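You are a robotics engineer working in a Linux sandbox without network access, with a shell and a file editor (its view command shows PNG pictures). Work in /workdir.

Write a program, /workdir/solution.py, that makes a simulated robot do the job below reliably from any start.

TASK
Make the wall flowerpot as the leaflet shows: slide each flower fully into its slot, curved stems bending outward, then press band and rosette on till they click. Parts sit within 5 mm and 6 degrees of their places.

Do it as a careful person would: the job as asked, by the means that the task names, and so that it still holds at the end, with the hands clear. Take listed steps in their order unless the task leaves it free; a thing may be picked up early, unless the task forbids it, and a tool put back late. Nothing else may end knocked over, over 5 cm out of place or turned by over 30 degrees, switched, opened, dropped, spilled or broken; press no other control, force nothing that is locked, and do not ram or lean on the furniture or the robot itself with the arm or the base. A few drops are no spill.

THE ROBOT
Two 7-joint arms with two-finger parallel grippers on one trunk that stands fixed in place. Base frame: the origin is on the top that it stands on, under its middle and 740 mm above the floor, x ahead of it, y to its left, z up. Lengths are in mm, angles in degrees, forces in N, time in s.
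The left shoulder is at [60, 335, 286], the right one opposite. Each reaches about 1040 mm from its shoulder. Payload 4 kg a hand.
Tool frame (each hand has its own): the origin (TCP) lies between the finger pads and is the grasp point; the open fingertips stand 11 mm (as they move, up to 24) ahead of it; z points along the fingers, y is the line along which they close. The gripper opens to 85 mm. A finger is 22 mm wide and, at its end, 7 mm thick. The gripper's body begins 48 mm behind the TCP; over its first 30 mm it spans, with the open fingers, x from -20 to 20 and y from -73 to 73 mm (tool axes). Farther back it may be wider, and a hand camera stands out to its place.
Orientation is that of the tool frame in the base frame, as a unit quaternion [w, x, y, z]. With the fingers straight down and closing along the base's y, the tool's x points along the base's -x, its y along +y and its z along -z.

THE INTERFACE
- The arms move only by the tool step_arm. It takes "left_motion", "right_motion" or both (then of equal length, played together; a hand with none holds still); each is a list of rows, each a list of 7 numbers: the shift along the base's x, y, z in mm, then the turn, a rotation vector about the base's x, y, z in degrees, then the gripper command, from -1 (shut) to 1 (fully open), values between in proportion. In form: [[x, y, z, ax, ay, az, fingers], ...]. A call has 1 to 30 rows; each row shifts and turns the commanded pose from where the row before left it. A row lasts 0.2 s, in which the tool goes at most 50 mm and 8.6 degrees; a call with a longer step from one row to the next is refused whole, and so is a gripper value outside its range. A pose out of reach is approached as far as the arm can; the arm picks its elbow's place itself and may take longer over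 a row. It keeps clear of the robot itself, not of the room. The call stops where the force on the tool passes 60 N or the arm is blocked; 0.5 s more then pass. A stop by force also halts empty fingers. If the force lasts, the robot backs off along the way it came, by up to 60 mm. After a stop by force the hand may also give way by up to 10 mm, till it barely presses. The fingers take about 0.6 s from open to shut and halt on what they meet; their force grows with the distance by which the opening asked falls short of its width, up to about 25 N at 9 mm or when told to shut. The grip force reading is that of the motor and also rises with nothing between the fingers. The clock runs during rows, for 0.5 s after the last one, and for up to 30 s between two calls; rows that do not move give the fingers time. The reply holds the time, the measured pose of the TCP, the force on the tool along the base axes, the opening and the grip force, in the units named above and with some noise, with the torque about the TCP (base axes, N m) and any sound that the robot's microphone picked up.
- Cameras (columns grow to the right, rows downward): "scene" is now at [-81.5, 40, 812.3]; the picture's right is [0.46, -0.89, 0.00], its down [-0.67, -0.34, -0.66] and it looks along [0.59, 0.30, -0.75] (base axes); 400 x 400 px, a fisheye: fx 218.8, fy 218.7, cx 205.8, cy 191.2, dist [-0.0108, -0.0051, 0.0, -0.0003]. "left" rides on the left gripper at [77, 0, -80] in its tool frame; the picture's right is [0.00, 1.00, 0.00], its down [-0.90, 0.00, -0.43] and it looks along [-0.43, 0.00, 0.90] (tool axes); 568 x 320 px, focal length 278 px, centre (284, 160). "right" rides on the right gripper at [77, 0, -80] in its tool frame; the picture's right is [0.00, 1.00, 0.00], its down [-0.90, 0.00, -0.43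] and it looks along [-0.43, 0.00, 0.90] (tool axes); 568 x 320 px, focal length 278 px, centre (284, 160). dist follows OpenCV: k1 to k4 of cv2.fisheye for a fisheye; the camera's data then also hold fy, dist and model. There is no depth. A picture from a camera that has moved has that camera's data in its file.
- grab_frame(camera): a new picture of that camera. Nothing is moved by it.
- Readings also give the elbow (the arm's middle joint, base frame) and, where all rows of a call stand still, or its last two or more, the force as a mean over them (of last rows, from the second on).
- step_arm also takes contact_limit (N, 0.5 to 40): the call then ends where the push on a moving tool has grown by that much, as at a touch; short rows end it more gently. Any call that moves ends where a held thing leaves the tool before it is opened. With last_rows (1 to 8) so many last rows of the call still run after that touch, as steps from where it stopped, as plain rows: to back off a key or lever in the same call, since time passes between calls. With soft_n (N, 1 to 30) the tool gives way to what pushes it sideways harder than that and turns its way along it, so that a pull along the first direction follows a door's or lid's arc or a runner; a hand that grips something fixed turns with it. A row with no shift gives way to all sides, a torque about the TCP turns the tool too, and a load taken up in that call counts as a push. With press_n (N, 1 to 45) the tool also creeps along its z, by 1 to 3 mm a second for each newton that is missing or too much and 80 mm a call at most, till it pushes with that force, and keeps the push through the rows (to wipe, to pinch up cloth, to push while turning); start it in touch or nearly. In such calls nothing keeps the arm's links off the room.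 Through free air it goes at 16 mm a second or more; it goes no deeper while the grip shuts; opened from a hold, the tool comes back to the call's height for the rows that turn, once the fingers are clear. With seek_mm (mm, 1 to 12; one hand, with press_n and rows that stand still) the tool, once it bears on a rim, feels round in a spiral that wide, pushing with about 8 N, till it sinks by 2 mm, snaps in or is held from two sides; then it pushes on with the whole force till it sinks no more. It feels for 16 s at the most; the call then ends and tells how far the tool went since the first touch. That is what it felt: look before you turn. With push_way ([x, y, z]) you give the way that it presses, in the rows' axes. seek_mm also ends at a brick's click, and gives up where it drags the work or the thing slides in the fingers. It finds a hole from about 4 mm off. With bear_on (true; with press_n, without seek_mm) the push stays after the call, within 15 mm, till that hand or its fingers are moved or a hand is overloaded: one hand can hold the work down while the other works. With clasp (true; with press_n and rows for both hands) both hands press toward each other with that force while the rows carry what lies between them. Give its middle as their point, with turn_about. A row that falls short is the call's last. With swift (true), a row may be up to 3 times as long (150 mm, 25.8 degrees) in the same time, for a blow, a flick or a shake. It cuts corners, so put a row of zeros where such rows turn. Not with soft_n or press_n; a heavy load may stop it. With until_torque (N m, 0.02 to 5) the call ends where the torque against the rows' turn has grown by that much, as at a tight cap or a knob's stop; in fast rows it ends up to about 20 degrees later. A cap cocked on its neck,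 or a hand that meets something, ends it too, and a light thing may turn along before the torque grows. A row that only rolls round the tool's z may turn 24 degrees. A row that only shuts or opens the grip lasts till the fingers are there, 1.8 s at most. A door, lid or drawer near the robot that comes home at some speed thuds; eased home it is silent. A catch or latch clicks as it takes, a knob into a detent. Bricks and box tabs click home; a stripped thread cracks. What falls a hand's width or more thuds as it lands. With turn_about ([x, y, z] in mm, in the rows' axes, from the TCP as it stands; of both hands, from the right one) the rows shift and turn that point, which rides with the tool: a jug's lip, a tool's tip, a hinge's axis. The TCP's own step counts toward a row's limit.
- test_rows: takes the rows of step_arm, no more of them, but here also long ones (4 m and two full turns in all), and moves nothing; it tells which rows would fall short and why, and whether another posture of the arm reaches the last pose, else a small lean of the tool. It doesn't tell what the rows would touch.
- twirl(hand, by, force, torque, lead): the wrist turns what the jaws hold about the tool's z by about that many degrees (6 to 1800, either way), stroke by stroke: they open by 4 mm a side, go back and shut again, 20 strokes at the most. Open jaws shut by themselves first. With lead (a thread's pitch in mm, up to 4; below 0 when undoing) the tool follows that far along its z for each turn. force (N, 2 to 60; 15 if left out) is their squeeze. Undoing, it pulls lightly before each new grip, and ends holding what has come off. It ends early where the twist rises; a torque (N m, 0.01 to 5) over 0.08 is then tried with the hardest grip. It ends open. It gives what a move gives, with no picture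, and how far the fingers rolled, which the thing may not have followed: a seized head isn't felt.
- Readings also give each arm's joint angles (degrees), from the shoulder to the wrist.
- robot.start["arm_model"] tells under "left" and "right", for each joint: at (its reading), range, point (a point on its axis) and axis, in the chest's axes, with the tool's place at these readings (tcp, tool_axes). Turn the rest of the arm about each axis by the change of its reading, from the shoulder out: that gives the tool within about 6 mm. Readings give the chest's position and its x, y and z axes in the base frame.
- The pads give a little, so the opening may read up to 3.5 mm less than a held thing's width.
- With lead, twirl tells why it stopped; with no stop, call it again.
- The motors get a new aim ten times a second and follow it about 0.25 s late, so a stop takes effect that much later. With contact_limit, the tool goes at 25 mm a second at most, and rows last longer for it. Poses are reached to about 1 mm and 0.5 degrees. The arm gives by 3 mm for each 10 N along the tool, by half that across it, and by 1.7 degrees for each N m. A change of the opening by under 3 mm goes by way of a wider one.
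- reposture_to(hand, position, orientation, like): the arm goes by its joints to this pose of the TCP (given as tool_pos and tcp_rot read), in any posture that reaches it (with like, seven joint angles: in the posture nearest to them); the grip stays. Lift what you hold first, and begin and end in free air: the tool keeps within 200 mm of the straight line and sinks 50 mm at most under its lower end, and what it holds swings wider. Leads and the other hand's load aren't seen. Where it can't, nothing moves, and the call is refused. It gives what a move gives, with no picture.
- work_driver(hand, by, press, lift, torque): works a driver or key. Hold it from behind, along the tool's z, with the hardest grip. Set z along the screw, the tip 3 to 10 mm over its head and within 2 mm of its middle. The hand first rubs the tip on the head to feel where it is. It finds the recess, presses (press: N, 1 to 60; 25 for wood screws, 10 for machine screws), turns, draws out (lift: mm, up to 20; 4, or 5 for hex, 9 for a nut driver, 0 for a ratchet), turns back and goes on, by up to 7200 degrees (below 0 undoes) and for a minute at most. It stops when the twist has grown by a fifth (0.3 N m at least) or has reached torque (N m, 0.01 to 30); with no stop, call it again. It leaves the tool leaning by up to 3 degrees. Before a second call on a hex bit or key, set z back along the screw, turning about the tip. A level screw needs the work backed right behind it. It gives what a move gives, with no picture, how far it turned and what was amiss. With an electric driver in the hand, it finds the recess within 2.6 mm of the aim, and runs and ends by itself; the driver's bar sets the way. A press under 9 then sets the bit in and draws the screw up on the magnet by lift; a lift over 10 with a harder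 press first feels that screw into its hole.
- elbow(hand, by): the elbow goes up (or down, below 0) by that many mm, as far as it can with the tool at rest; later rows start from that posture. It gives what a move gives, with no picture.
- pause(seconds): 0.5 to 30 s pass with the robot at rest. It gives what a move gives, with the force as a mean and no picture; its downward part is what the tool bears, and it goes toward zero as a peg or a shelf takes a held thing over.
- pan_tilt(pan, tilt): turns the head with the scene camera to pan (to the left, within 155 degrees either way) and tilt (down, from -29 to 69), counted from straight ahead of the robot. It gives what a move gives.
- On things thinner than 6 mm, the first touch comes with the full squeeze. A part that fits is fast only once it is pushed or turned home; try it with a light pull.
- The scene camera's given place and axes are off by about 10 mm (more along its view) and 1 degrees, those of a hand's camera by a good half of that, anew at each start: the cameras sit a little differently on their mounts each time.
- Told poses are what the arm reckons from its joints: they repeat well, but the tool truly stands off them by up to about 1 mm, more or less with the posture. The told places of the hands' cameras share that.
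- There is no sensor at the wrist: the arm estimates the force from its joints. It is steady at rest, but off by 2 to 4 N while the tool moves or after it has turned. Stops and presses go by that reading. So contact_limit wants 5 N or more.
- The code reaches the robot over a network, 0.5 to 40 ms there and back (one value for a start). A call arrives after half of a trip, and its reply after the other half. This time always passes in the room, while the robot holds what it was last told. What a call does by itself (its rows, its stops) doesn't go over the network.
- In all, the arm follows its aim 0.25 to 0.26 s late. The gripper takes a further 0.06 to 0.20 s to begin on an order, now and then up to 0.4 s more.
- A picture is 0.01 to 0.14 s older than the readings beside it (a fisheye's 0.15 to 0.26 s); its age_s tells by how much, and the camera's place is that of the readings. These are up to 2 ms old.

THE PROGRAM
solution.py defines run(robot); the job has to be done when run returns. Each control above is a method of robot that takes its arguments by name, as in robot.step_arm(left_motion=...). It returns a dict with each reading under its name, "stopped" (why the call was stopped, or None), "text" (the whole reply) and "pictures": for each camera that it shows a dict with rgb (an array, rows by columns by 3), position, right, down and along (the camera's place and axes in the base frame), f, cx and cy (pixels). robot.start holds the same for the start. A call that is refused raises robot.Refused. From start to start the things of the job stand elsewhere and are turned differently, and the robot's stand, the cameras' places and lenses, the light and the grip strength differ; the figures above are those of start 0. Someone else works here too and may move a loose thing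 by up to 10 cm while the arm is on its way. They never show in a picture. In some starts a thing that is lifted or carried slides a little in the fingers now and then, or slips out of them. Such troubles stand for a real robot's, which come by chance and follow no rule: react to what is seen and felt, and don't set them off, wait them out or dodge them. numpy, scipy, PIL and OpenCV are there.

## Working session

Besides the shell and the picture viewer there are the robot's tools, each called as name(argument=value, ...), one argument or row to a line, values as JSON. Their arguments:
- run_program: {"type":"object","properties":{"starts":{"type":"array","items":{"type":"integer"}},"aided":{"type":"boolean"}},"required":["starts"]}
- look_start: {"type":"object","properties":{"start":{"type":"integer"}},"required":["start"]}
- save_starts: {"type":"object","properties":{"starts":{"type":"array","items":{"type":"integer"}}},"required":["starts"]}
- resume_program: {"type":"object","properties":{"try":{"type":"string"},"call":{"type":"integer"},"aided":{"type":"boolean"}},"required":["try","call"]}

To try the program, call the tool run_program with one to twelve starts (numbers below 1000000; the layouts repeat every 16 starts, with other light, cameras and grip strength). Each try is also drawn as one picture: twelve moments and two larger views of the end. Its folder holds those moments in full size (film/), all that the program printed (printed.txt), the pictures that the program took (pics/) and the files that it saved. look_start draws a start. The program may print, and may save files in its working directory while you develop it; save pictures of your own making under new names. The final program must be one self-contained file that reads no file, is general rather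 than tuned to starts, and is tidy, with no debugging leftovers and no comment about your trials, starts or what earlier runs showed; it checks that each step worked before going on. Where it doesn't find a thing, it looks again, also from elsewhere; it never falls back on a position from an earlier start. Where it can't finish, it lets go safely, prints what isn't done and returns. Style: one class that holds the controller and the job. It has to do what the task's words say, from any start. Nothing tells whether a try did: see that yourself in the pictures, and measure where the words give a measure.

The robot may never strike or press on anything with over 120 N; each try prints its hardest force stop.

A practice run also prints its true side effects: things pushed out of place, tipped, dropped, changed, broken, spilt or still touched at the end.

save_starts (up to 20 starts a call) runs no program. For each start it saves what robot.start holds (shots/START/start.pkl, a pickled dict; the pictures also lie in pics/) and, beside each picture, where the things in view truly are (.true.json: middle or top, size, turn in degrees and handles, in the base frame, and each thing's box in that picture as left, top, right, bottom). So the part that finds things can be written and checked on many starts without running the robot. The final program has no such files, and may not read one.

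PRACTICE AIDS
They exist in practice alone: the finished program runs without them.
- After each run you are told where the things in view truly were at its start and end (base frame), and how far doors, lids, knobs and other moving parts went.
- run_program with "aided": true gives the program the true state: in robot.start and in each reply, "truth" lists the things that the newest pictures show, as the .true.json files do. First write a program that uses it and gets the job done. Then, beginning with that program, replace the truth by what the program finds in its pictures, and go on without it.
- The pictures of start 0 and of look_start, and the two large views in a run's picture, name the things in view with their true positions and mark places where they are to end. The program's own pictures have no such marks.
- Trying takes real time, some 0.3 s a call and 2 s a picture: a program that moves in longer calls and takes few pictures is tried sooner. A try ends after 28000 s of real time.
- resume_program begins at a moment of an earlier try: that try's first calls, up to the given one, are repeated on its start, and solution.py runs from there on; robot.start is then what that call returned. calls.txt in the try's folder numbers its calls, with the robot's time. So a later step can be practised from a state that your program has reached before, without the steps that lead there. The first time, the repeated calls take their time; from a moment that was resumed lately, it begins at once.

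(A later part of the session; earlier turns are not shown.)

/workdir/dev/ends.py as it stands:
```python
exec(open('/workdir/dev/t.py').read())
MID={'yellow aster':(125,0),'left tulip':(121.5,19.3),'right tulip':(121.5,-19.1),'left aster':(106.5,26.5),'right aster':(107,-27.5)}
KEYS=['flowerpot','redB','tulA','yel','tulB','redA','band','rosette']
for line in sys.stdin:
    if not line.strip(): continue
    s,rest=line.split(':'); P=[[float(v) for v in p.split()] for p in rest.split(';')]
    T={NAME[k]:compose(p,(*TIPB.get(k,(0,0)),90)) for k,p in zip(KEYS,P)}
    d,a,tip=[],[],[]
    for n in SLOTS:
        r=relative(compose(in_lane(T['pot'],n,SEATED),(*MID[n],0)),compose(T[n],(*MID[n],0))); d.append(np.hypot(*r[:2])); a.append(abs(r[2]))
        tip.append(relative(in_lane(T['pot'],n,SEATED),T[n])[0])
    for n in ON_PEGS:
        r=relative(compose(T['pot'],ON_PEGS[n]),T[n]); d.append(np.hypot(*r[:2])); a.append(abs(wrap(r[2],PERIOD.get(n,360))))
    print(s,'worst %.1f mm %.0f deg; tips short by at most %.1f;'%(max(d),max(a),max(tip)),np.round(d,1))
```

run_program(
  starts=[240,241,242,243,244,245,246,247],
)

```text
start 240: the program ran to its end; ended at 1095 s after 560 calls; force stops 0; side effects: none; picture: runs/055_start240/film.png
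truly, at the start (base frame, mm): slotted flowerpot middle [339.0, 401.0, 19.0], turned -101.0 degrees; tulip stem middle [255.0, 77.0, 11.0], turned 91.0 degrees; aster stem middle [219.0, 803.0, 11.0], turned 84.0 degrees; tulip stem middle [266.0, 688.0, 11.0], turned 93.0 degrees; aster stem middle [177.0, 193.0, 11.0], turned 78.0 degrees; scalloped rim band middle [190.0, -67.0, 6.0], turned 123.0 degrees; foam rosette middle [303.0, -6.0, 8.0], turned 7.0 degrees
truly, at the end (base frame, mm): slotted flowerpot middle [324.0, 541.0, 19.0], turned 23.0 degrees; aster stem middle [189.0, 556.0, 11.0], turned 56.0 degrees; tulip stem middle [214.0, 615.0, 11.0], turned 39.0 degrees; aster stem middle [273.0, 657.0, 11.0], turned 23.0 degrees; tulip stem middle [347.0, 671.0, 11.0], turned 7.0 degrees; aster stem middle [407.0, 648.0, 11.0], turned -9.0 degrees; scalloped rim band middle [311.0, 571.0, 35.0], turned 23.0 degrees; foam rosette middle [331.0, 524.0, 37.0], turned 130.0 degrees
Setback: the left aster has slipped out of the fingers
Setback: the left aster has slipped out of the fingers
Setback: the left aster is not between the fingers
The flowerpot is finished.

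start 241: the program ran to its end; ended at 972 s after 494 calls; force stops 0; side effects: none; picture: runs/055_start241/film.png
truly, at the start (base frame, mm): slotted flowerpot middle [204.0, 542.0, 19.0], turned -11.0 degrees; aster stem middle [223.0, 710.0, 11.0], turned 115.0 degrees; tulip stem middle [303.0, 250.0, 11.0], turned 86.0 degrees; aster stem middle [306.0, 999.0, 11.0], turned 85.0 degrees; tulip stem middle [253.0, 888.0, 11.0], turned 88.0 degrees; aster stem middle [250.0, 381.0, 11.0], turned 72.0 degrees; scalloped rim band middle [184.0, 115.0, 6.0], turned -52.0 degrees; foam rosette middle [411.0, 514.0, 8.0], turned -143.0 degrees; folded white t-shirt middle [301.0, -125.0, 30.0], turned 91.0 degrees; folded blue t-shirt middle [306.0, -119.0, 10.0], turned 89.0 degrees
truly, at the end (base frame, mm): slotted flowerpot middle [305.0, 531.0, 19.0], turned 14.0 degrees; aster stem middle [175.0, 566.0, 11.0], turned 48.0 degrees; tulip stem middle [208.0, 620.0, 11.0], turned 31.0 degrees; aster stem middle [273.0, 653.0, 11.0], turned 15.0 degrees; tulip stem middle [348.0, 656.0, 11.0], turned -2.0 degrees; aster stem middle [404.0, 625.0, 11.0], turned -18.0 degrees; scalloped rim band middle [297.0, 563.0, 35.0], turned 14.0 degrees; foam rosette middle [310.0, 513.0, 37.0], turned -22.0 degrees; leaflet middle [-97.0, 680.0, 133.0], turned 82.0 degrees
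The flowerpot is finished.

start 242: the program ran to its end; ended at 1799 s after 544 calls; force stops 0; side effects: none; picture: runs/055_start242/film.png
truly, at the start (base frame, mm): slotted flowerpot middle [347.0, 164.0, 19.0], turned 81.0 degrees; aster stem middle [322.0, 332.0, 11.0], turned 85.0 degrees; tulip stem middle [301.0, -102.0, 11.0], turned 89.0 degrees; tulip stem middle [278.0, 445.0, 11.0], turned 85.0 degrees; aster stem middle [246.0, -9.0, 11.0], turned 98.0 degrees; scalloped rim band middle [287.0, -286.0, 6.0], turned 72.0 degrees; foam rosette middle [195.0, 150.0, 8.0], turned -37.0 degrees
truly, at the end (base frame, mm): slotted flowerpot middle [159.0, 200.0, 19.0], turned -105.0 degrees; aster stem middle [322.0, 332.0, 11.0], turned 85.0 degrees; tulip stem middle [301.0, -102.0, 11.0], turned 89.0 degrees; aster stem middle [340.0, 153.0, 11.0], turned -105.0 degrees; tulip stem middle [278.0, 445.0, 11.0], turned 85.0 degrees; aster stem middle [246.0, -9.0, 11.0], turned 98.0 degrees; scalloped rim band middle [287.0, -286.0, 6.0], turned 72.0 degrees; foam rosette middle [79.0, 61.0, 8.0], turned -38.0 degrees; folded white t-shirt middle [301.0, -525.0, 30.0], turned 91.0 degrees; folded blue t-shirt middle [307.0, -519.0, 10.0], turned 89.0 degrees
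Setback: the yellow aster is not in line with its slot
Setback: the yellow aster is not in line with its slot
Setback: the yellow aster is not in line with its slot
Setback: the yellow aster is not in line with its slot
Setback: the yellow aster is not in line with its slot
Setback: the yellow aster is not in line with its slot
Setback: the yellow aster is not in line with its slot
Setback: the yellow aster is not in line with its slot
Setback: the yellow aster is not in line with its slot
Setback: the yellow aster is not in line with its slot
Setback: the yellow aster is not in line with its slot
Setback: the yellow aster is not in line with its slot
Setback: the yellow aster is not in line with its slot
Setback: the yellow aster is not in line with its slot
Setback: the yellow aster is not in line with its slot
Setback: the yellow aster is not in line with its slot
Setback: the yellow aster is not in line with its slot
Setback: the yellow aster is not in line with its slot
Setback: the yellow aster is not in line with its slot
Setback: the yellow aster is not in line with its slot
Setback: the yellow aster is not in line with its slot
Setback: the yellow aster is not in line with its slot
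Setback: the yellow aster is not in line with its slot
Setback: the right hand did not get to its place
Setback: the yellow aster is not in line with its slot
Setback: the yellow aster is not in line with its slot
Setback: the yellow aster is not in line with its slot
Setback: the yellow aster is not in line with its slot
Setback: the yellow aster is not in line with its slot
Setback: the yellow aster is not in line with its slot
Setback: the yellow aster is not in line with its slot
Setback: the yellow aster is not in line with its slot
Setback: the yellow aster is not in line with its slot
Setback: the yellow aster is not in line with its slot
Setback: the yellow aster is not in line with its slot
Setback: the yellow aster is not in line with its slot
Setback: the yellow aster is not in line with its slot
Setback: the yellow aster is not in line with its slot
Setback: the yellow aster is not in line with its slot
Not done: yellow aster, left tulip, right tulip, left aster, right aster, band, rosette

start 243: the program ran to its end; ended at 1105 s after 562 calls; force stops 0; side effects: none; picture: runs/055_start243/film.png
truly, at the start (base frame, mm): slotted flowerpot middle [285.0, 534.0, 19.0], turned 161.0 degrees; tulip stem middle [247.0, 195.0, 11.0], turned 102.0 degrees; aster stem middle [222.0, 972.0, 11.0], turned 86.0 degrees; tulip stem middle [200.0, 848.0, 11.0], turned 74.0 degrees; aster stem middle [264.0, 316.0, 11.0], turned 92.0 degrees; scalloped rim band middle [230.0, 37.0, 6.0], turned -124.0 degrees; foam rosette middle [66.0, 608.0, 8.0], turned -113.0 degrees; folded white t-shirt middle [251.0, -175.0, 30.0], turned 91.0 degrees; folded blue t-shirt middle [256.0, -169.0, 10.0], turned 89.0 degrees
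truly, at the end (base frame, mm): slotted flowerpot middle [309.0, 261.0, 19.0], turned 150.0 degrees; aster stem middle [378.0, 145.0, 11.0], turned -177.0 degrees; tulip stem middle [317.0, 129.0, 11.0], turned 166.0 degrees; aster stem middle [246.0, 151.0, 11.0], turned 150.0 degrees; tulip stem middle [191.0, 201.0, 11.0], turned 134.0 degrees; aster stem middle [173.0, 263.0, 11.0], turned 117.0 degrees; scalloped rim band middle [292.0, 233.0, 35.0], turned 150.0 degrees; foam rosette middle [318.0, 277.0, 37.0], turned 78.0 degrees; leaflet middle [-97.0, 664.0, 133.0], turned 96.0 degrees
Setback: the rosette is no longer where it was
The flowerpot is finished.

start 244: the program ran to its end; ended at 871 s after 425 calls; force stops 0; side effects: none; picture: runs/055_start244/film.png
truly, at the start (base frame, mm): slotted flowerpot middle [231.0, 140.0, 19.0], turned -92.0 degrees; aster stem middle [442.0, 340.0, 11.0], turned 167.0 degrees; tulip stem middle [230.0, -152.0, 11.0], turned 90.0 degrees; aster stem middle [221.0, 605.0, 11.0], turned 91.0 degrees; tulip stem middle [223.0, 449.0, 11.0], turned 66.0 degrees; aster stem middle [301.0, -71.0, 11.0], turned 90.0 degrees; scalloped rim band middle [350.0, -220.0, 6.0], turned -178.0 degrees; foam rosette middle [393.0, 142.0, 8.0], turned 34.0 degrees
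truly, at the end (base frame, mm): slotted flowerpot middle [339.0, 42.0, 19.0], turned 30.0 degrees; aster stem middle [204.0, 41.0, 11.0], turned 62.0 degrees; tulip stem middle [221.0, 102.0, 11.0], turned 46.0 degrees; aster stem middle [273.0, 150.0, 11.0], turned 31.0 degrees; tulip stem middle [345.0, 174.0, 11.0], turned 15.0 degrees; aster stem middle [410.0, 159.0, 11.0], turned -3.0 degrees; scalloped rim band middle [323.0, 70.0, 35.0], turned 30.0 degrees; foam rosette middle [348.0, 26.0, 37.0], turned 138.0 degrees; folded white t-shirt middle [301.0, -525.0, 30.0], turned 91.0 degrees; folded blue t-shirt middle [307.0, -519.0, 10.0], turned 89.0 degrees
The flowerpot is finished.

start 245: the program ran to its end; ended at 1108 s after 563 calls; force stops 0; side effects: none; picture: runs/055_start245/film.png
truly, at the start (base frame, mm): slotted flowerpot middle [267.0, 480.0, 19.0], turned -176.0 degrees; aster stem middle [177.0, 629.0, 11.0], turned 77.0 degrees; tulip stem middle [162.0, 111.0, 11.0], turned 93.0 degrees; aster stem middle [155.0, 872.0, 11.0], turned 88.0 degrees; tulip stem middle [239.0, 751.0, 11.0], turned 101.0 degrees; aster stem middle [137.0, 223.0, 11.0], turned 88.0 degrees; scalloped rim band middle [159.0, -45.0, 6.0], turned 146.0 degrees; foam rosette middle [307.0, 353.0, 8.0], turned -146.0 degrees
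truly, at the end (base frame, mm): slotted flowerpot middle [210.0, 567.0, 19.0], turned 14.0 degrees; aster stem middle [80.0, 602.0, 11.0], turned 48.0 degrees; tulip stem middle [113.0, 656.0, 11.0], turned 31.0 degrees; aster stem middle [178.0, 690.0, 11.0], turned 14.0 degrees; tulip stem middle [253.0, 692.0, 11.0], turned -2.0 degrees; aster stem middle [308.0, 662.0, 11.0], turned -17.0 degrees; scalloped rim band middle [202.0, 599.0, 35.0], turned 14.0 degrees; foam rosette middle [215.0, 550.0, 37.0], turned -57.0 degrees
The flowerpot is finished.

start 246: the program ran to its end; ended at 1105 s after 562 calls; force stops 0; side effects: none; picture: runs/055_start246/film.png
truly, at the start (base frame, mm): slotted flowerpot middle [281.0, 504.0, 19.0], turned -3.0 degrees; aster stem middle [273.0, 637.0, 11.0], turned 98.0 degrees; tulip stem middle [158.0, 238.0, 11.0], turned -90.0 degrees; aster stem middle [150.0, 947.0, 11.0], turned 82.0 degrees; tulip stem middle [253.0, 834.0, 11.0], turned 96.0 degrees; aster stem middle [261.0, 342.0, 11.0], turned 85.0 degrees; scalloped rim band middle [240.0, 52.0, 6.0], turned -166.0 degrees; foam rosette middle [98.0, 553.0, 8.0], turned 134.0 degrees; leaflet middle [-67.0, 628.0, 133.0], turned 94.0 degrees; folded white t-shirt middle [251.0, -175.0, 30.0], turned 91.0 degrees; folded blue t-shirt middle [256.0, -169.0, 10.0], turned 89.0 degrees
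truly, at the end (base frame, mm): slotted flowerpot middle [310.0, 263.0, 19.0], turned 151.0 degrees; aster stem middle [379.0, 145.0, 11.0], turned -178.0 degrees; tulip stem middle [319.0, 130.0, 11.0], turned 167.0 degrees; aster stem middle [249.0, 151.0, 11.0], turned 151.0 degrees; tulip stem middle [194.0, 200.0, 11.0], turned 135.0 degrees; aster stem middle [174.0, 262.0, 11.0], turned 119.0 degrees; scalloped rim band middle [294.0, 234.0, 35.0], turned 151.0 degrees; foam rosette middle [319.0, 279.0, 37.0], turned 6.0 degrees; leaflet middle [-67.0, 628.0, 133.0], turned 94.0 degrees
The flowerpot is finished.

start 247: the program ran to its end; ended at 1057 s after 543 calls; force stops 0; side effects: none; picture: runs/055_start247/film.png
truly, at the start (base frame, mm): slotted flowerpot middle [366.0, 558.0, 19.0], turned 94.0 degrees; aster stem middle [288.0, 777.0, 11.0], turned 92.0 degrees; tulip stem middle [260.0, 294.0, 11.0], turned 86.0 degrees; aster stem middle [263.0, 987.0, 11.0], turned 96.0 degrees; tulip stem middle [245.0, 876.0, 11.0], turned 91.0 degrees; aster stem middle [278.0, 387.0, 11.0], turned 95.0 degrees; scalloped rim band middle [226.0, 113.0, 6.0], turned 114.0 degrees; folded white t-shirt middle [301.0, -125.0, 30.0], turned 91.0 degrees; folded blue t-shirt middle [306.0, -119.0, 10.0], turned 89.0 degrees
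truly, at the end (base frame, mm): slotted flowerpot middle [188.0, 527.0, 19.0], turned -22.0 degrees; aster stem middle [104.0, 634.0, 11.0], turned 11.0 degrees; tulip stem middle [164.0, 657.0, 11.0], turned -7.0 degrees; aster stem middle [234.0, 646.0, 11.0], turned -22.0 degrees; tulip stem middle [296.0, 604.0, 11.0], turned -38.0 degrees; aster stem middle [324.0, 546.0, 11.0], turned -54.0 degrees; scalloped rim band middle [200.0, 558.0, 35.0], turned -22.0 degrees; foam rosette middle [181.0, 510.0, 37.0], turned -58.0 degrees; leaflet middle [-59.0, 647.0, 133.0], turned 106.0 degrees
Setback: the left tulip has slipped out of the fingers
The flowerpot is finished.
```

```bash
cd /workdir && cp final.py dev/good_055.py && ls runs/055_start242/pics | wc -l && ls runs/055_start242/pics | grep png | head -70 | tr '\n' ' '; echo; cat dev/off.py; cat dev/mont.py; python dev/ends.py <<'EOF'
240: 324 541 23; 189 556 56; 214 615 39; 273 657 23; 347 671 7; 407 648 -9; 311 571 23; 331 524 130
241: 305 531 14; 175 566 48; 208 620 31; 273 653 15; 348 656 -2; 404 625 -18; 297 563 14; 310 513 -22
243: 309 261 150; 378 145 -177; 317 129 166; 246 151 150; 191 201 134; 173 263 117; 292 233 150; 318 277 78
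244: 339 42 30; 204 41 62; 221 102 46; 273 150 31; 345 174 15; 410 159 -3; 323 70 30; 348 26 138
245: 210 567 14; 80 602 48; 113 656 31; 178 690 14; 253 692 -2; 308 662 -17; 202 599 14; 215 550 -57
246: 310 263 151; 379 145 -178; 319 130 167; 249 151 151; 194 200 135; 174 262 119; 294 234 151; 319 279 6
247: 188 527 -22; 104 634 11; 164 657 -7; 234 646 -22; 296 604 -38; 324 546 -54; 200 558 -22; 181 510 -58
EOF
```

```text
428
000_left.png 000_right.png 000_scene.png 005_left.png 008_left.png 010_left.png 014_right.png 017_right.png 019_right.png 022_right.png 025_right.png 028_right.png 031_right.png 036_left.png 038_left.png 054_left.png 059_right.png 061_right.png 080_right.png 084_left.png 086_left.png 106_left.png 109_left.png 111_left.png 113_left.png 117_right.png 119_right.png 123_left.png 125_left.png 128_left.png 132_right.png 134_right.png 138_left.png 140_left.png 142_left.png 146_right.png 148_right.png 152_left.png 154_left.png 156_left.png 160_right.png 162_right.png 166_left.png 168_left.png 170_left.png 174_right.png 176_right.png 179_left.png 181_left.png 184_left.png 187_right.png 189_right.png 193_left.png 195_left.png 197_left.png 201_right.png 203_right.png 206_left.png 209_left.png 211_left.png 214_right.png 216_right.png 220_left.png 222_left.png 224_left.png 228_right.png 230_right.png 233_left.png 235_left.png 237_left.png 
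# offline measuring of a clean run's saved pictures: off.py run first [last]
exec(open('/workdir/dev/t.py').read())
import json
from PIL import Image
def shots_of(run):
    out={}
    for f in sorted(glob.glob(f'/workdir/runs/{run}/pics/*.json')):
        b=os.path.basename(f)[:-5]; k,h=b.split('_')
        if h not in SIDE: continue
        p=json.load(open(f)); p['rgb']=np.array(Image.open(f[:-5]+'.png').convert('RGB'))
        R=np.array([p['right'],p['down'],p['along']]).T@np.linalg.inv(np.array([(0,1,0),(-.902,0,-.431),(-.431,0,.902)]).T)
        R=Rotation.from_matrix(R).as_matrix()
        out[int(k)]=dict(hand=h,picture=p,tool=(np.array(p['position'])-R@(77,0,-80),R),opening=85,robot=COLUMN_BALLS)
    return out
def sightings(shots,m):
    vs=[make_view(s,m[s['hand']]) for s in shots]
    return [(v,n,f) for v in vs for n,f in detect(v,list(PARTS)).items() if f['seen']>.6 and f['score']>LEAST_SCORE.get(n,.65)]
def mounts_of(S):
    m={h:np.zeros(6) for h in SIDE}; first=[s for k,s in S.items() if k>0][:14]
    for _ in range(2): m=calibrate([s for s in sightings(first,m) if s[1]!='rosette' and s[2]['score']>.7],m)
    return m
if __name__=='__main__':
    S=shots_of(sys.argv[1]); m=mounts_of(S); print(m)
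    for k,s in S.items():
        if int(sys.argv[2])<=k<=int((sys.argv+[9999])[3]):
            v=make_view(s,m[s['hand']]); d=detect(v,list(PARTS))
            print(k,s['hand'][0],stance_of(*s['tool']).round(),*[f"{''.join(w[0] for w in n.split())}{f['pose'].round(1)} {f['score']:.2f}/{f['seen']:.1f}" for n,f in sorted(d.items())])
import sys
from PIL import Image
# usage: mont.py out cols scale files...
out,cols,sc=sys.argv[1],int(sys.argv[2]),float(sys.argv[3]); fs=sys.argv[4:]
ims=[Image.open(f).convert('RGB') for f in fs]
w=int(max(i.width for i in ims)*sc); h=int(max(i.height for i in ims)*sc)
W=Image.new('RGB',(w*cols,h*((len(ims)+cols-1)//cols)))
for k,i in enumerate(ims): W.paste(i.resize((int(i.width*sc),int(i.height*sc)),Image.LANCZOS),((k%cols)*w,(k//cols)*h))
W.save(out)
240 worst 1.9 mm 1 deg; tips short by at most 1.1; [1.6 1.1 0.7 1.9 1.  0.4 0.4]
241 worst 1.9 mm 2 deg; tips short by at most 0.9; [1.6 1.1 0.8 1.9 1.2 0.  0.8]
243 worst 1.6 mm 1 deg; tips short by at most 0.9; [0.5 1.3 1.  1.6 1.3 0.8 0.4]
244 worst 3.2 mm 1 deg; tips short by at most 0.9; [3.2 0.9 1.1 0.9 2.6 0.8 0.4]
245 worst 1.9 mm 2 deg; tips short by at most 1.1; [1.4 1.1 0.8 1.9 1.6 0.  0.8]
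246 worst 3.0 mm 1 deg; tips short by at most 2.4; [1.4 1.9 1.2 3.  0.8 0.1 0.4]
247 worst 2.2 mm 1 deg; tips short by at most 2.1; [2.2 1.5 1.6 1.6 2.1 0.5 0.4]
```

View /workdir/runs/055_start242/film.png

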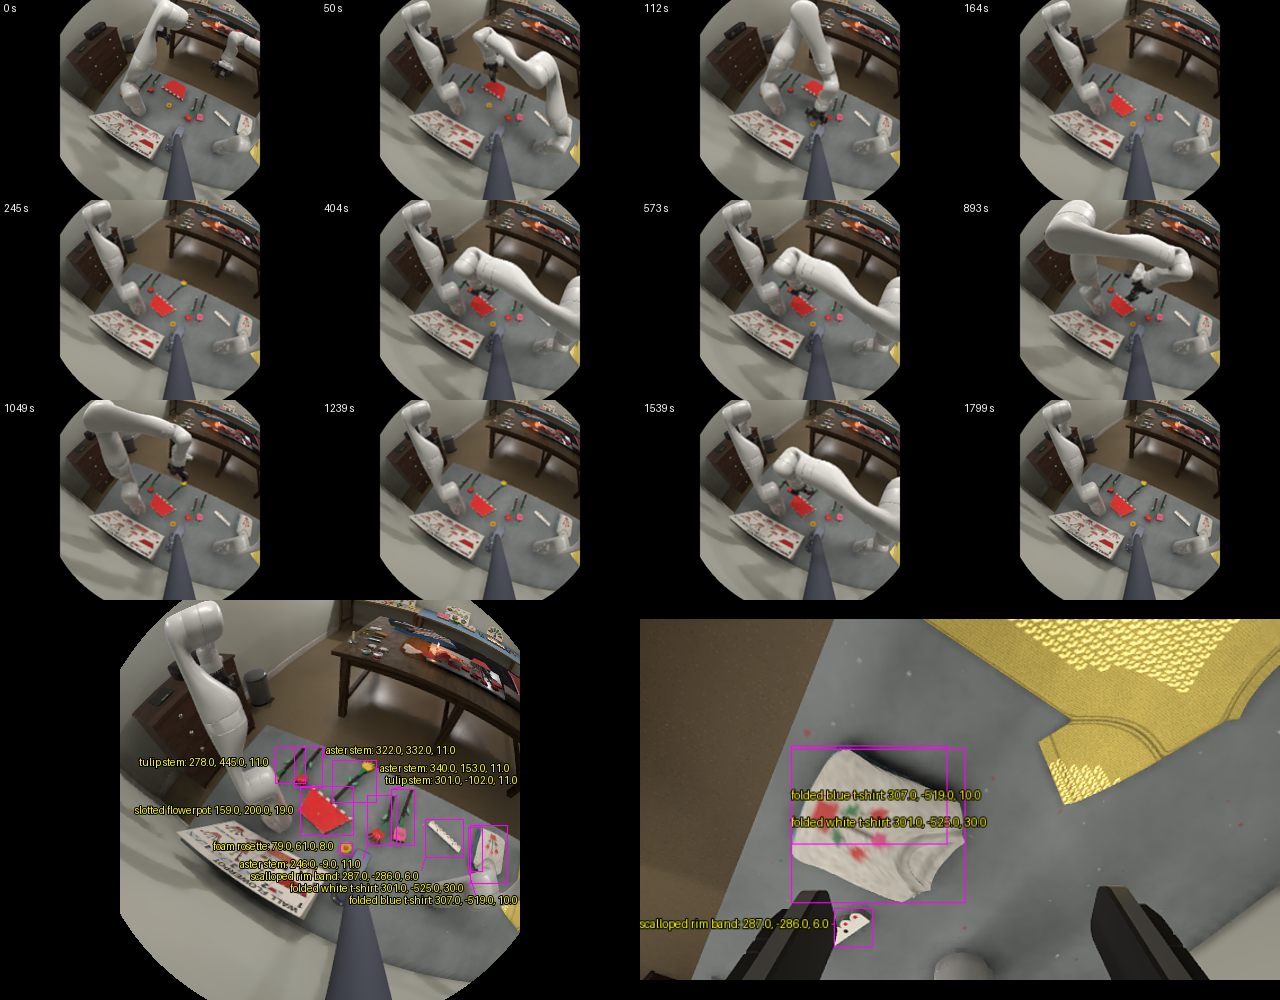

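```bash
cd /workdir && cat src/b_vision.py
```

```text
# ---------------------------------------------------------------- vision

LEAST_SCORE = {"band": 0.42, "rosette": 0.75}


def aimed(view, mount):
    """The view with the error of the camera's mount (shift, rotation vector) taken into account."""
    eye, axes = view["told"]
    return dict(view, eye=eye + axes @ mount[:3],
                axes=axes @ Rotation.from_rotvec(mount[3:], degrees=True).as_matrix())


def project(view, points):
    local = (points - view["eye"]) @ view["axes"]
    return local[..., :2] / np.maximum(local[..., 2:], 1) * view["f"] + view["centre"]


def unproject(view, pixels, height):
    """Where the rays through pixels meet a level plane."""
    rays = np.c_[(pixels - view["centre"]) / view["f"], np.ones(len(pixels))] @ view["axes"].T
    return view["eye"] + rays * ((height - view["eye"][2]) / np.minimum(rays[:, 2], -0.05))[:, None]


def label_at(view, pixels):
    rows, columns = view["label"].shape
    u, v = np.rint(pixels[..., 0]).astype(int), np.rint(pixels[..., 1]).astype(int)
    inside = (u >= 0) & (u < columns) & (v >= 0) & (v < rows)
    return np.where(inside, view["label"][np.clip(v, 0, rows - 1), np.clip(u, 0, columns - 1)], HIDDEN)


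def colour_labels(rgb, pixels_per_mm):
    """Names each pixel's colour, with the grey of the table as the neutral point."""
    log = np.log(rgb + 6)
    a, b, light = log[..., 0] - log[..., 1], log[..., 2] - log[..., 1], log[..., 1]
    grey = (np.abs(a - 0.02) < 0.13) & (np.abs(b + 0.08) < 0.11) & (light > 3.9)
    a0, b0, light0 = [np.median(c[grey]) for c in (a, b, light)] if grey.sum() > 3000 else (0.02, -0.08, 4.6)
    hue, saturation = np.degrees(np.arctan2(b - b0, a - a0)), np.hypot(a - a0, b - b0)

    def relief(operation, size):
        return cv2.morphologyEx(light, operation, np.ones((int(size * pixels_per_mm) | 1,) * 2, np.uint8))

    label = np.full(light.shape, OTHER, np.uint8)
    label[(saturation < 0.08) & (np.abs(light - light0 + 0.2) < 0.5)] = TABLE
    label[(relief(cv2.MORPH_BLACKHAT, 14) > 0.55) & (saturation < 0.7)] = BLACK
    label[(hue > -55) & (hue < -8) & (saturation > 0.13) & (saturation < 0.7) & (light < light0 - 0.2)] = BROWN
    label[(relief(cv2.MORPH_TOPHAT, 50) > 0.25) & (saturation < 0.3) & (light > light0 + 0.15)] = WHITE
    for colour, low, high, least in ((RED, -20, 9, 0.5), (PINK, 9, 40, 0.35), (YELLOW, -105, -69, 0.6),
                                     (ORANGE, -69, -40, 0.75), (GREEN, -180, -120, 0.2)):
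        label[(hue > low) & (hue <= high) & (saturation > least)] = colour
    return label


def fingertips(opening):
    """How far the fingertips stand ahead of the TCP."""
    return 24.2 - 13.2 * (opening / 85) ** 2.4


def hiding(view, solids):
    """The view with all that lies behind some convex solids (arrays of points) marked as hidden."""
    label = view["label"].copy()
    for points in solids:
        if ((points - view["eye"]) @ view["axes"][:, 2]).min() > 10:
            cv2.fillConvexPoly(label, cv2.convexHull(np.rint(project(view, points)).astype(np.int32)), HIDDEN)
    return dict(view, label=label)


def make_view(shot, mount):
    """A hand camera's picture with its geometry and colour labels; the robot itself is masked out."""
    picture, (tcp, tool), opening = shot["picture"], shot["tool"], shot["opening"]
    axes = Rotation.from_matrix(np.array([picture[k] for k in ("right", "down", "along")]).T).as_matrix()
    view = aimed({"hand": shot["hand"], "told": (np.array(picture["position"], float), axes), "f": picture["f"],
                  "centre": np.array([picture["cx"], picture["cy"]]) - 0.5,
                  "rgb": cv2.GaussianBlur(picture["rgb"].astype(np.float32), (0, 0), 0.7)}, mount)
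    view["label"] = colour_labels(view["rgb"], view["f"] * -axes[2, 2] / (view["eye"][2] - 20))
    inner, tip = opening / 2 - 1, fingertips(opening) + 1
    pad = [(x, y, z) for x in (-12, 12) for y, z in ((inner, tip), (inner + 9, tip), (inner, tip - 60),
                                                     (inner + 17, tip - 25), (inner + 24, tip - 60))]
    links = [(x, y, z) for x in (-20, 20) for y, z in ((inner + 4, tip - 42), (inner + 25, tip - 42),
                                                       (5, -60), (70, -60))]
    fingers = [tcp + (np.array(corners) * (1, side, 1)) @ tool.T for corners in (pad, links) for side in (1, -1)]
    sphere = unit(lattice(*[(-1, -0.4, 0.4, 1)] * 3))
    return hiding(view, fingers + [ball[:3] + ball[3] * sphere for ball in shot["robot"]])


def agreement(view, name, poses, lift=0):
    """For each pose: how well the part's colours agree with the picture, and how much of it is in view."""
    part = PARTS[name]
    found = label_at(view, project(view, placed(part["spots"][:, :3] + (0, 0, lift), poses)))
    found = np.where((found == BROWN) & (part["spots"][:, 3] == BLACK), BLACK, found)
    seen = (found != HIDDEN) @ part["weight"]
    hits = (found == part["spots"][:, 3]) @ part["weight"]
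    around = label_at(view, project(view, placed(part["halo"][:, :3] + (0, 0, lift), poses)))
    spill = (around == part["halo"][:, 3]).sum(-1) / np.maximum((around != HIDDEN).sum(-1), 10)
    total = part["weight"].sum()
    return hits / (0.8 * seen + 0.2 * total) - 0.5 * spill, seen / total


def find_edges(view, name, pose, reach, lift=0):
    """Looks across the part's outline for its edges. Rows: pixel, model point, normal, height."""
    rim = PARTS[name]["rim"]
    points, normals = placed(rim[:, :2], pose), placed(rim[:, 2:4], (0, 0, pose[2]))
    facing = ((view["eye"][:2] - points) * normals).sum(1) > 0
    height = np.where(facing, rim[:, 4], rim[:, 5]) + lift
    usable = ~np.isnan(height)
    rim, points, normals, height = rim[usable], points[usable], normals[usable], height[usable]
    pixels = project(view, np.c_[points, height])
    across = (project(view, np.c_[points + normals[:, ::-1] * (-1, 1), height]) - pixels)[:, ::-1] * (1, -1)
    across /= np.maximum(np.linalg.norm(across, axis=1, keepdims=True), 1e-6)
    scale = ((project(view, np.c_[points + normals, height]) - pixels) * across).sum(1)
    across *= np.sign(scale)[:, None]
    span = np.maximum(reach * np.abs(scale), 2.0)
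    steps = np.arange(-np.ceil(min(span.max(), 40)) - 3, np.ceil(min(span.max(), 40)) + 3.1, 0.5)
    line = (pixels[:, None] + steps[:, None] * across[:, None]).astype(np.float32)
    profile = cv2.remap(view["rgb"], line[..., 0], line[..., 1], cv2.INTER_LINEAR, borderMode=cv2.BORDER_REPLICATE)
    slope = np.linalg.norm(np.roll(profile, -2, 1) - np.roll(profile, 2, 1), axis=2)
    found = label_at(view, line)
    found = np.where((found == BROWN) & (rim[:, 6:] == BLACK), BLACK, found)
    inner, outer = np.roll(found, 4, 1), np.roll(found, -4, 1)
    good = ((inner == rim[:, 6:]) & (outer != rim[:, 6:]) & (outer != HIDDEN) & (np.abs(steps) <= span[:, None])
            & (slope >= np.roll(slope, 1, 1)) & (slope > np.roll(slope, -1, 1)) & (slope > 10))
    best = (good * slope * np.exp(-(steps / span[:, None]) ** 2)).argmax(1)
    k = np.flatnonzero(good.any(1))
    before, peak, after = (slope[k, best[k] + d] for d in (-1, 0, 1))
    offset = steps[best[k]] + 0.25 * (before - after) / (before - 2 * peak + after)
    return np.c_[pixels[k] + offset[:, None] * across[k], rim[k, :4], height[k]]


def edge_errors(view, edges, pose):
    """Distance of each found edge from the model's, and its derivative by the pose."""
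    seen = unproject(view, edges[:, :2], edges[:, 6])[:, :2]
    points, normals = placed(edges[:, 2:4], pose), placed(edges[:, 4:6], (0, 0, pose[2]))
    turn = np.radians(edges[:, 2] * edges[:, 5] - edges[:, 3] * edges[:, 4])
    return ((seen - points) * normals).sum(1), np.c_[normals, turn]


def refine(view, name, pose, lift=0, reaches=(6, 3, 1.5, 1.5)):
    """Fits a part's outline to the picture, starting from a pose near the true one."""
    pose, spread = np.array(pose, float), np.inf
    for reach in reaches:
        edges = find_edges(view, name, pose, reach, lift)
        if len(edges) < 12:
            break
        for _ in range(3):
            errors, slopes = edge_errors(view, edges, pose)
            weighted = slopes.T / (1 + (errors / (0.3 * reach)) ** 2)
            inverse = np.linalg.inv(weighted @ slopes + np.diag([0.05, 0.05, 0.01]))
            pose += inverse @ weighted @ errors
        distance = np.linalg.norm(view["eye"] - (*compose(pose, (*PARTS[name]["anchor"], 0))[:2], lift))
        spread = np.sqrt(inverse[0, 0] + inverse[1, 1]) * distance / view["f"]
    score, seen = agreement(view, name, pose, lift)
    return {"pose": pose, "score": score, "seen": seen, "spread": spread, "edges": edges}


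def search(view, name, centre, headings, shifts, lift=0):
    """The best fit of a part whose main colour patch lies near a point."""
    anchor = (*-PARTS[name]["anchor"], 0)
    tried = lattice(centre[0] + shifts, centre[1] + shifts, headings)
    best = tried[agreement(view, name, compose(tried, anchor), lift)[0].argmax()]
    tried = best + lattice(np.arange(-3, 4, 1.5), np.arange(-3, 4, 1.5), np.arange(-3, 4, 1.5))
    scores = agreement(view, name, compose(tried, anchor), lift)[0]
    return refine(view, name, compose(tried[scores > scores.max() - 0.02].mean(0), anchor), lift)


def lies_on_table(view, contour):
    """Whether there is bare table around a colour patch, as there is not around those printed on the leaflet."""
    ring = np.zeros_like(view["label"])
    cv2.drawContours(ring, [contour], 0, 1, 25)
    cv2.drawContours(ring, [contour], 0, 0, cv2.FILLED)
    around = view["label"][ring > 0]
    return (around == TABLE).sum() > 0.15 * (around != HIDDEN).sum()


def detect(view, names):
    """Finds parts that lie on the table, by their main colour patch: {name: fit}."""
    fits = {}
    for colour in {PARTS[name]["colour"] for name in names}:
        mask = np.isin(view["label"], (YELLOW, ORANGE) if colour == YELLOW else colour).astype(np.uint8)
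        for contour in cv2.findContours(mask, cv2.RETR_EXTERNAL, cv2.CHAIN_APPROX_SIMPLE)[0]:
            if cv2.contourArea(contour) < 40 or not lies_on_table(view, contour):
                continue
            rivals = []
            for name in (n for n in names if PARTS[n]["colour"] == colour):
                outline = unproject(view, contour[:, 0].astype(float), PARTS[name]["top"])
                moments = cv2.moments(outline[:, :2].astype(np.float32))
                if 0.4 < moments["m00"] / PARTS[name]["area"] < 2.4:
                    centre = np.array([moments["m10"], moments["m01"]]) / moments["m00"]
                    headings = np.arange(0, 36 if name == "rosette" else 360, 4)
                    shifts = np.arange(-16, 17, 8) if name == "pot" else np.arange(-5, 6, 5)
                    rivals.append((search(view, name, centre, headings, shifts), name))
            if rivals:
                fit, name = max(rivals, key=lambda rival: rival[0]["score"])
                if fit["score"] > fits.get(name, {"score": 0.3})["score"]:
                    fits[name] = fit
    return fits


def best_poses(sightings):
    """For each part, its pose in the best of the sightings (view, name, fit)."""
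    ranked = sorted(sightings, key=lambda sighting: sighting[2]["score"] - 0.1 * sighting[2]["spread"])
    return {name: fit["pose"] for _, name, fit in ranked}


def calibrate(sightings, mounts):
    """Solves for the mount errors with which all sightings (view, name, fit) agree on where the parts lie."""
    poses, tracks = [], []
    for view, name, fit in sorted(sightings, key=lambda sighting: sighting[2]["spread"]):
        same = [k for k, (other, pose) in enumerate(poses) if other == name and near(pose, fit["pose"], 40, 8)]
        if not same:
            poses.append((name, fit["pose"]))
        scale = view["f"] / np.linalg.norm(view["eye"] - (*fit["pose"][:2], 0))
        tracks.append((view, fit["edges"], same[0] if same else len(poses) - 1, scale))

    def errors(unknowns):
        mount = dict(zip(mounts, unknowns[:12].reshape(2, 6)))
        return [scale * edge_errors(aimed(view, mount[view["hand"]]), edges, unknowns[12:].reshape(-1, 3)[k])[0]
                for view, edges, k, scale in tracks]

    unknowns = np.concatenate([*mounts.values(), *(pose for _, pose in poses)])
    for _ in range(2):
        unknowns = least_squares(lambda x: np.concatenate(errors(x) + [x[:12] * np.tile([0.3] * 3 + [3] * 3, 2)]),
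                                 unknowns, loss="soft_l1", f_scale=0.4, max_nfev=30, ftol=1e-5).x
        misfit = np.array([np.median(np.abs(e)) for e in errors(unknowns)])
        tracks = [track for track, m in zip(tracks, misfit) if m < 3 * np.median(misfit) + 0.2]
    return dict(zip(mounts, unknowns[:12].reshape(2, 6)))


def follow(view, name, pose, lift=0):
    """The best fit of a part that is expected within some 15 mm and 10 degrees of a pose."""
    centre = placed([PARTS[name]["anchor"]], pose)[0]
    fits = [refine(view, name, pose, lift),
            search(view, name, centre, pose[2] + np.arange(-12, 13, 3), np.arange(-16, 17, 4), lift)]
    return fits[1] if fits[1]["score"] > fits[0]["score"] + 0.04 else fits[0]


def rummage(view, name, pose, others):
    """Roughly where a part lies that has fallen near a pose, maybe onto the others (name, pose, height)."""
    label = view["label"].copy()
    for other, place, height in others:
        within = hiding(view, [solid(other, place, height)])["label"] == HIDDEN
        label[within & np.isin(label, PARTS[other]["spots"][:, 3])] = HIDDEN
    middle, shifts = PARTS[name]["body"].mean(0), np.arange(-120, 121, 10)
    x, y = placed([middle], pose)[0]
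    tried = compose(lattice(x + shifts, y + shifts, np.arange(0, PERIOD.get(name, 360), 6)), (*-middle, 0))
    scores = [agreement(dict(view, label=label), name, batch, 15)[0] for batch in np.array_split(tried, 30)]
    return tried[np.concatenate(scores).argmax()]


def is_sound(fit):
    return fit["score"] > 0.5 and fit["seen"] > 0.2 and fit["spread"] < 1.5
```

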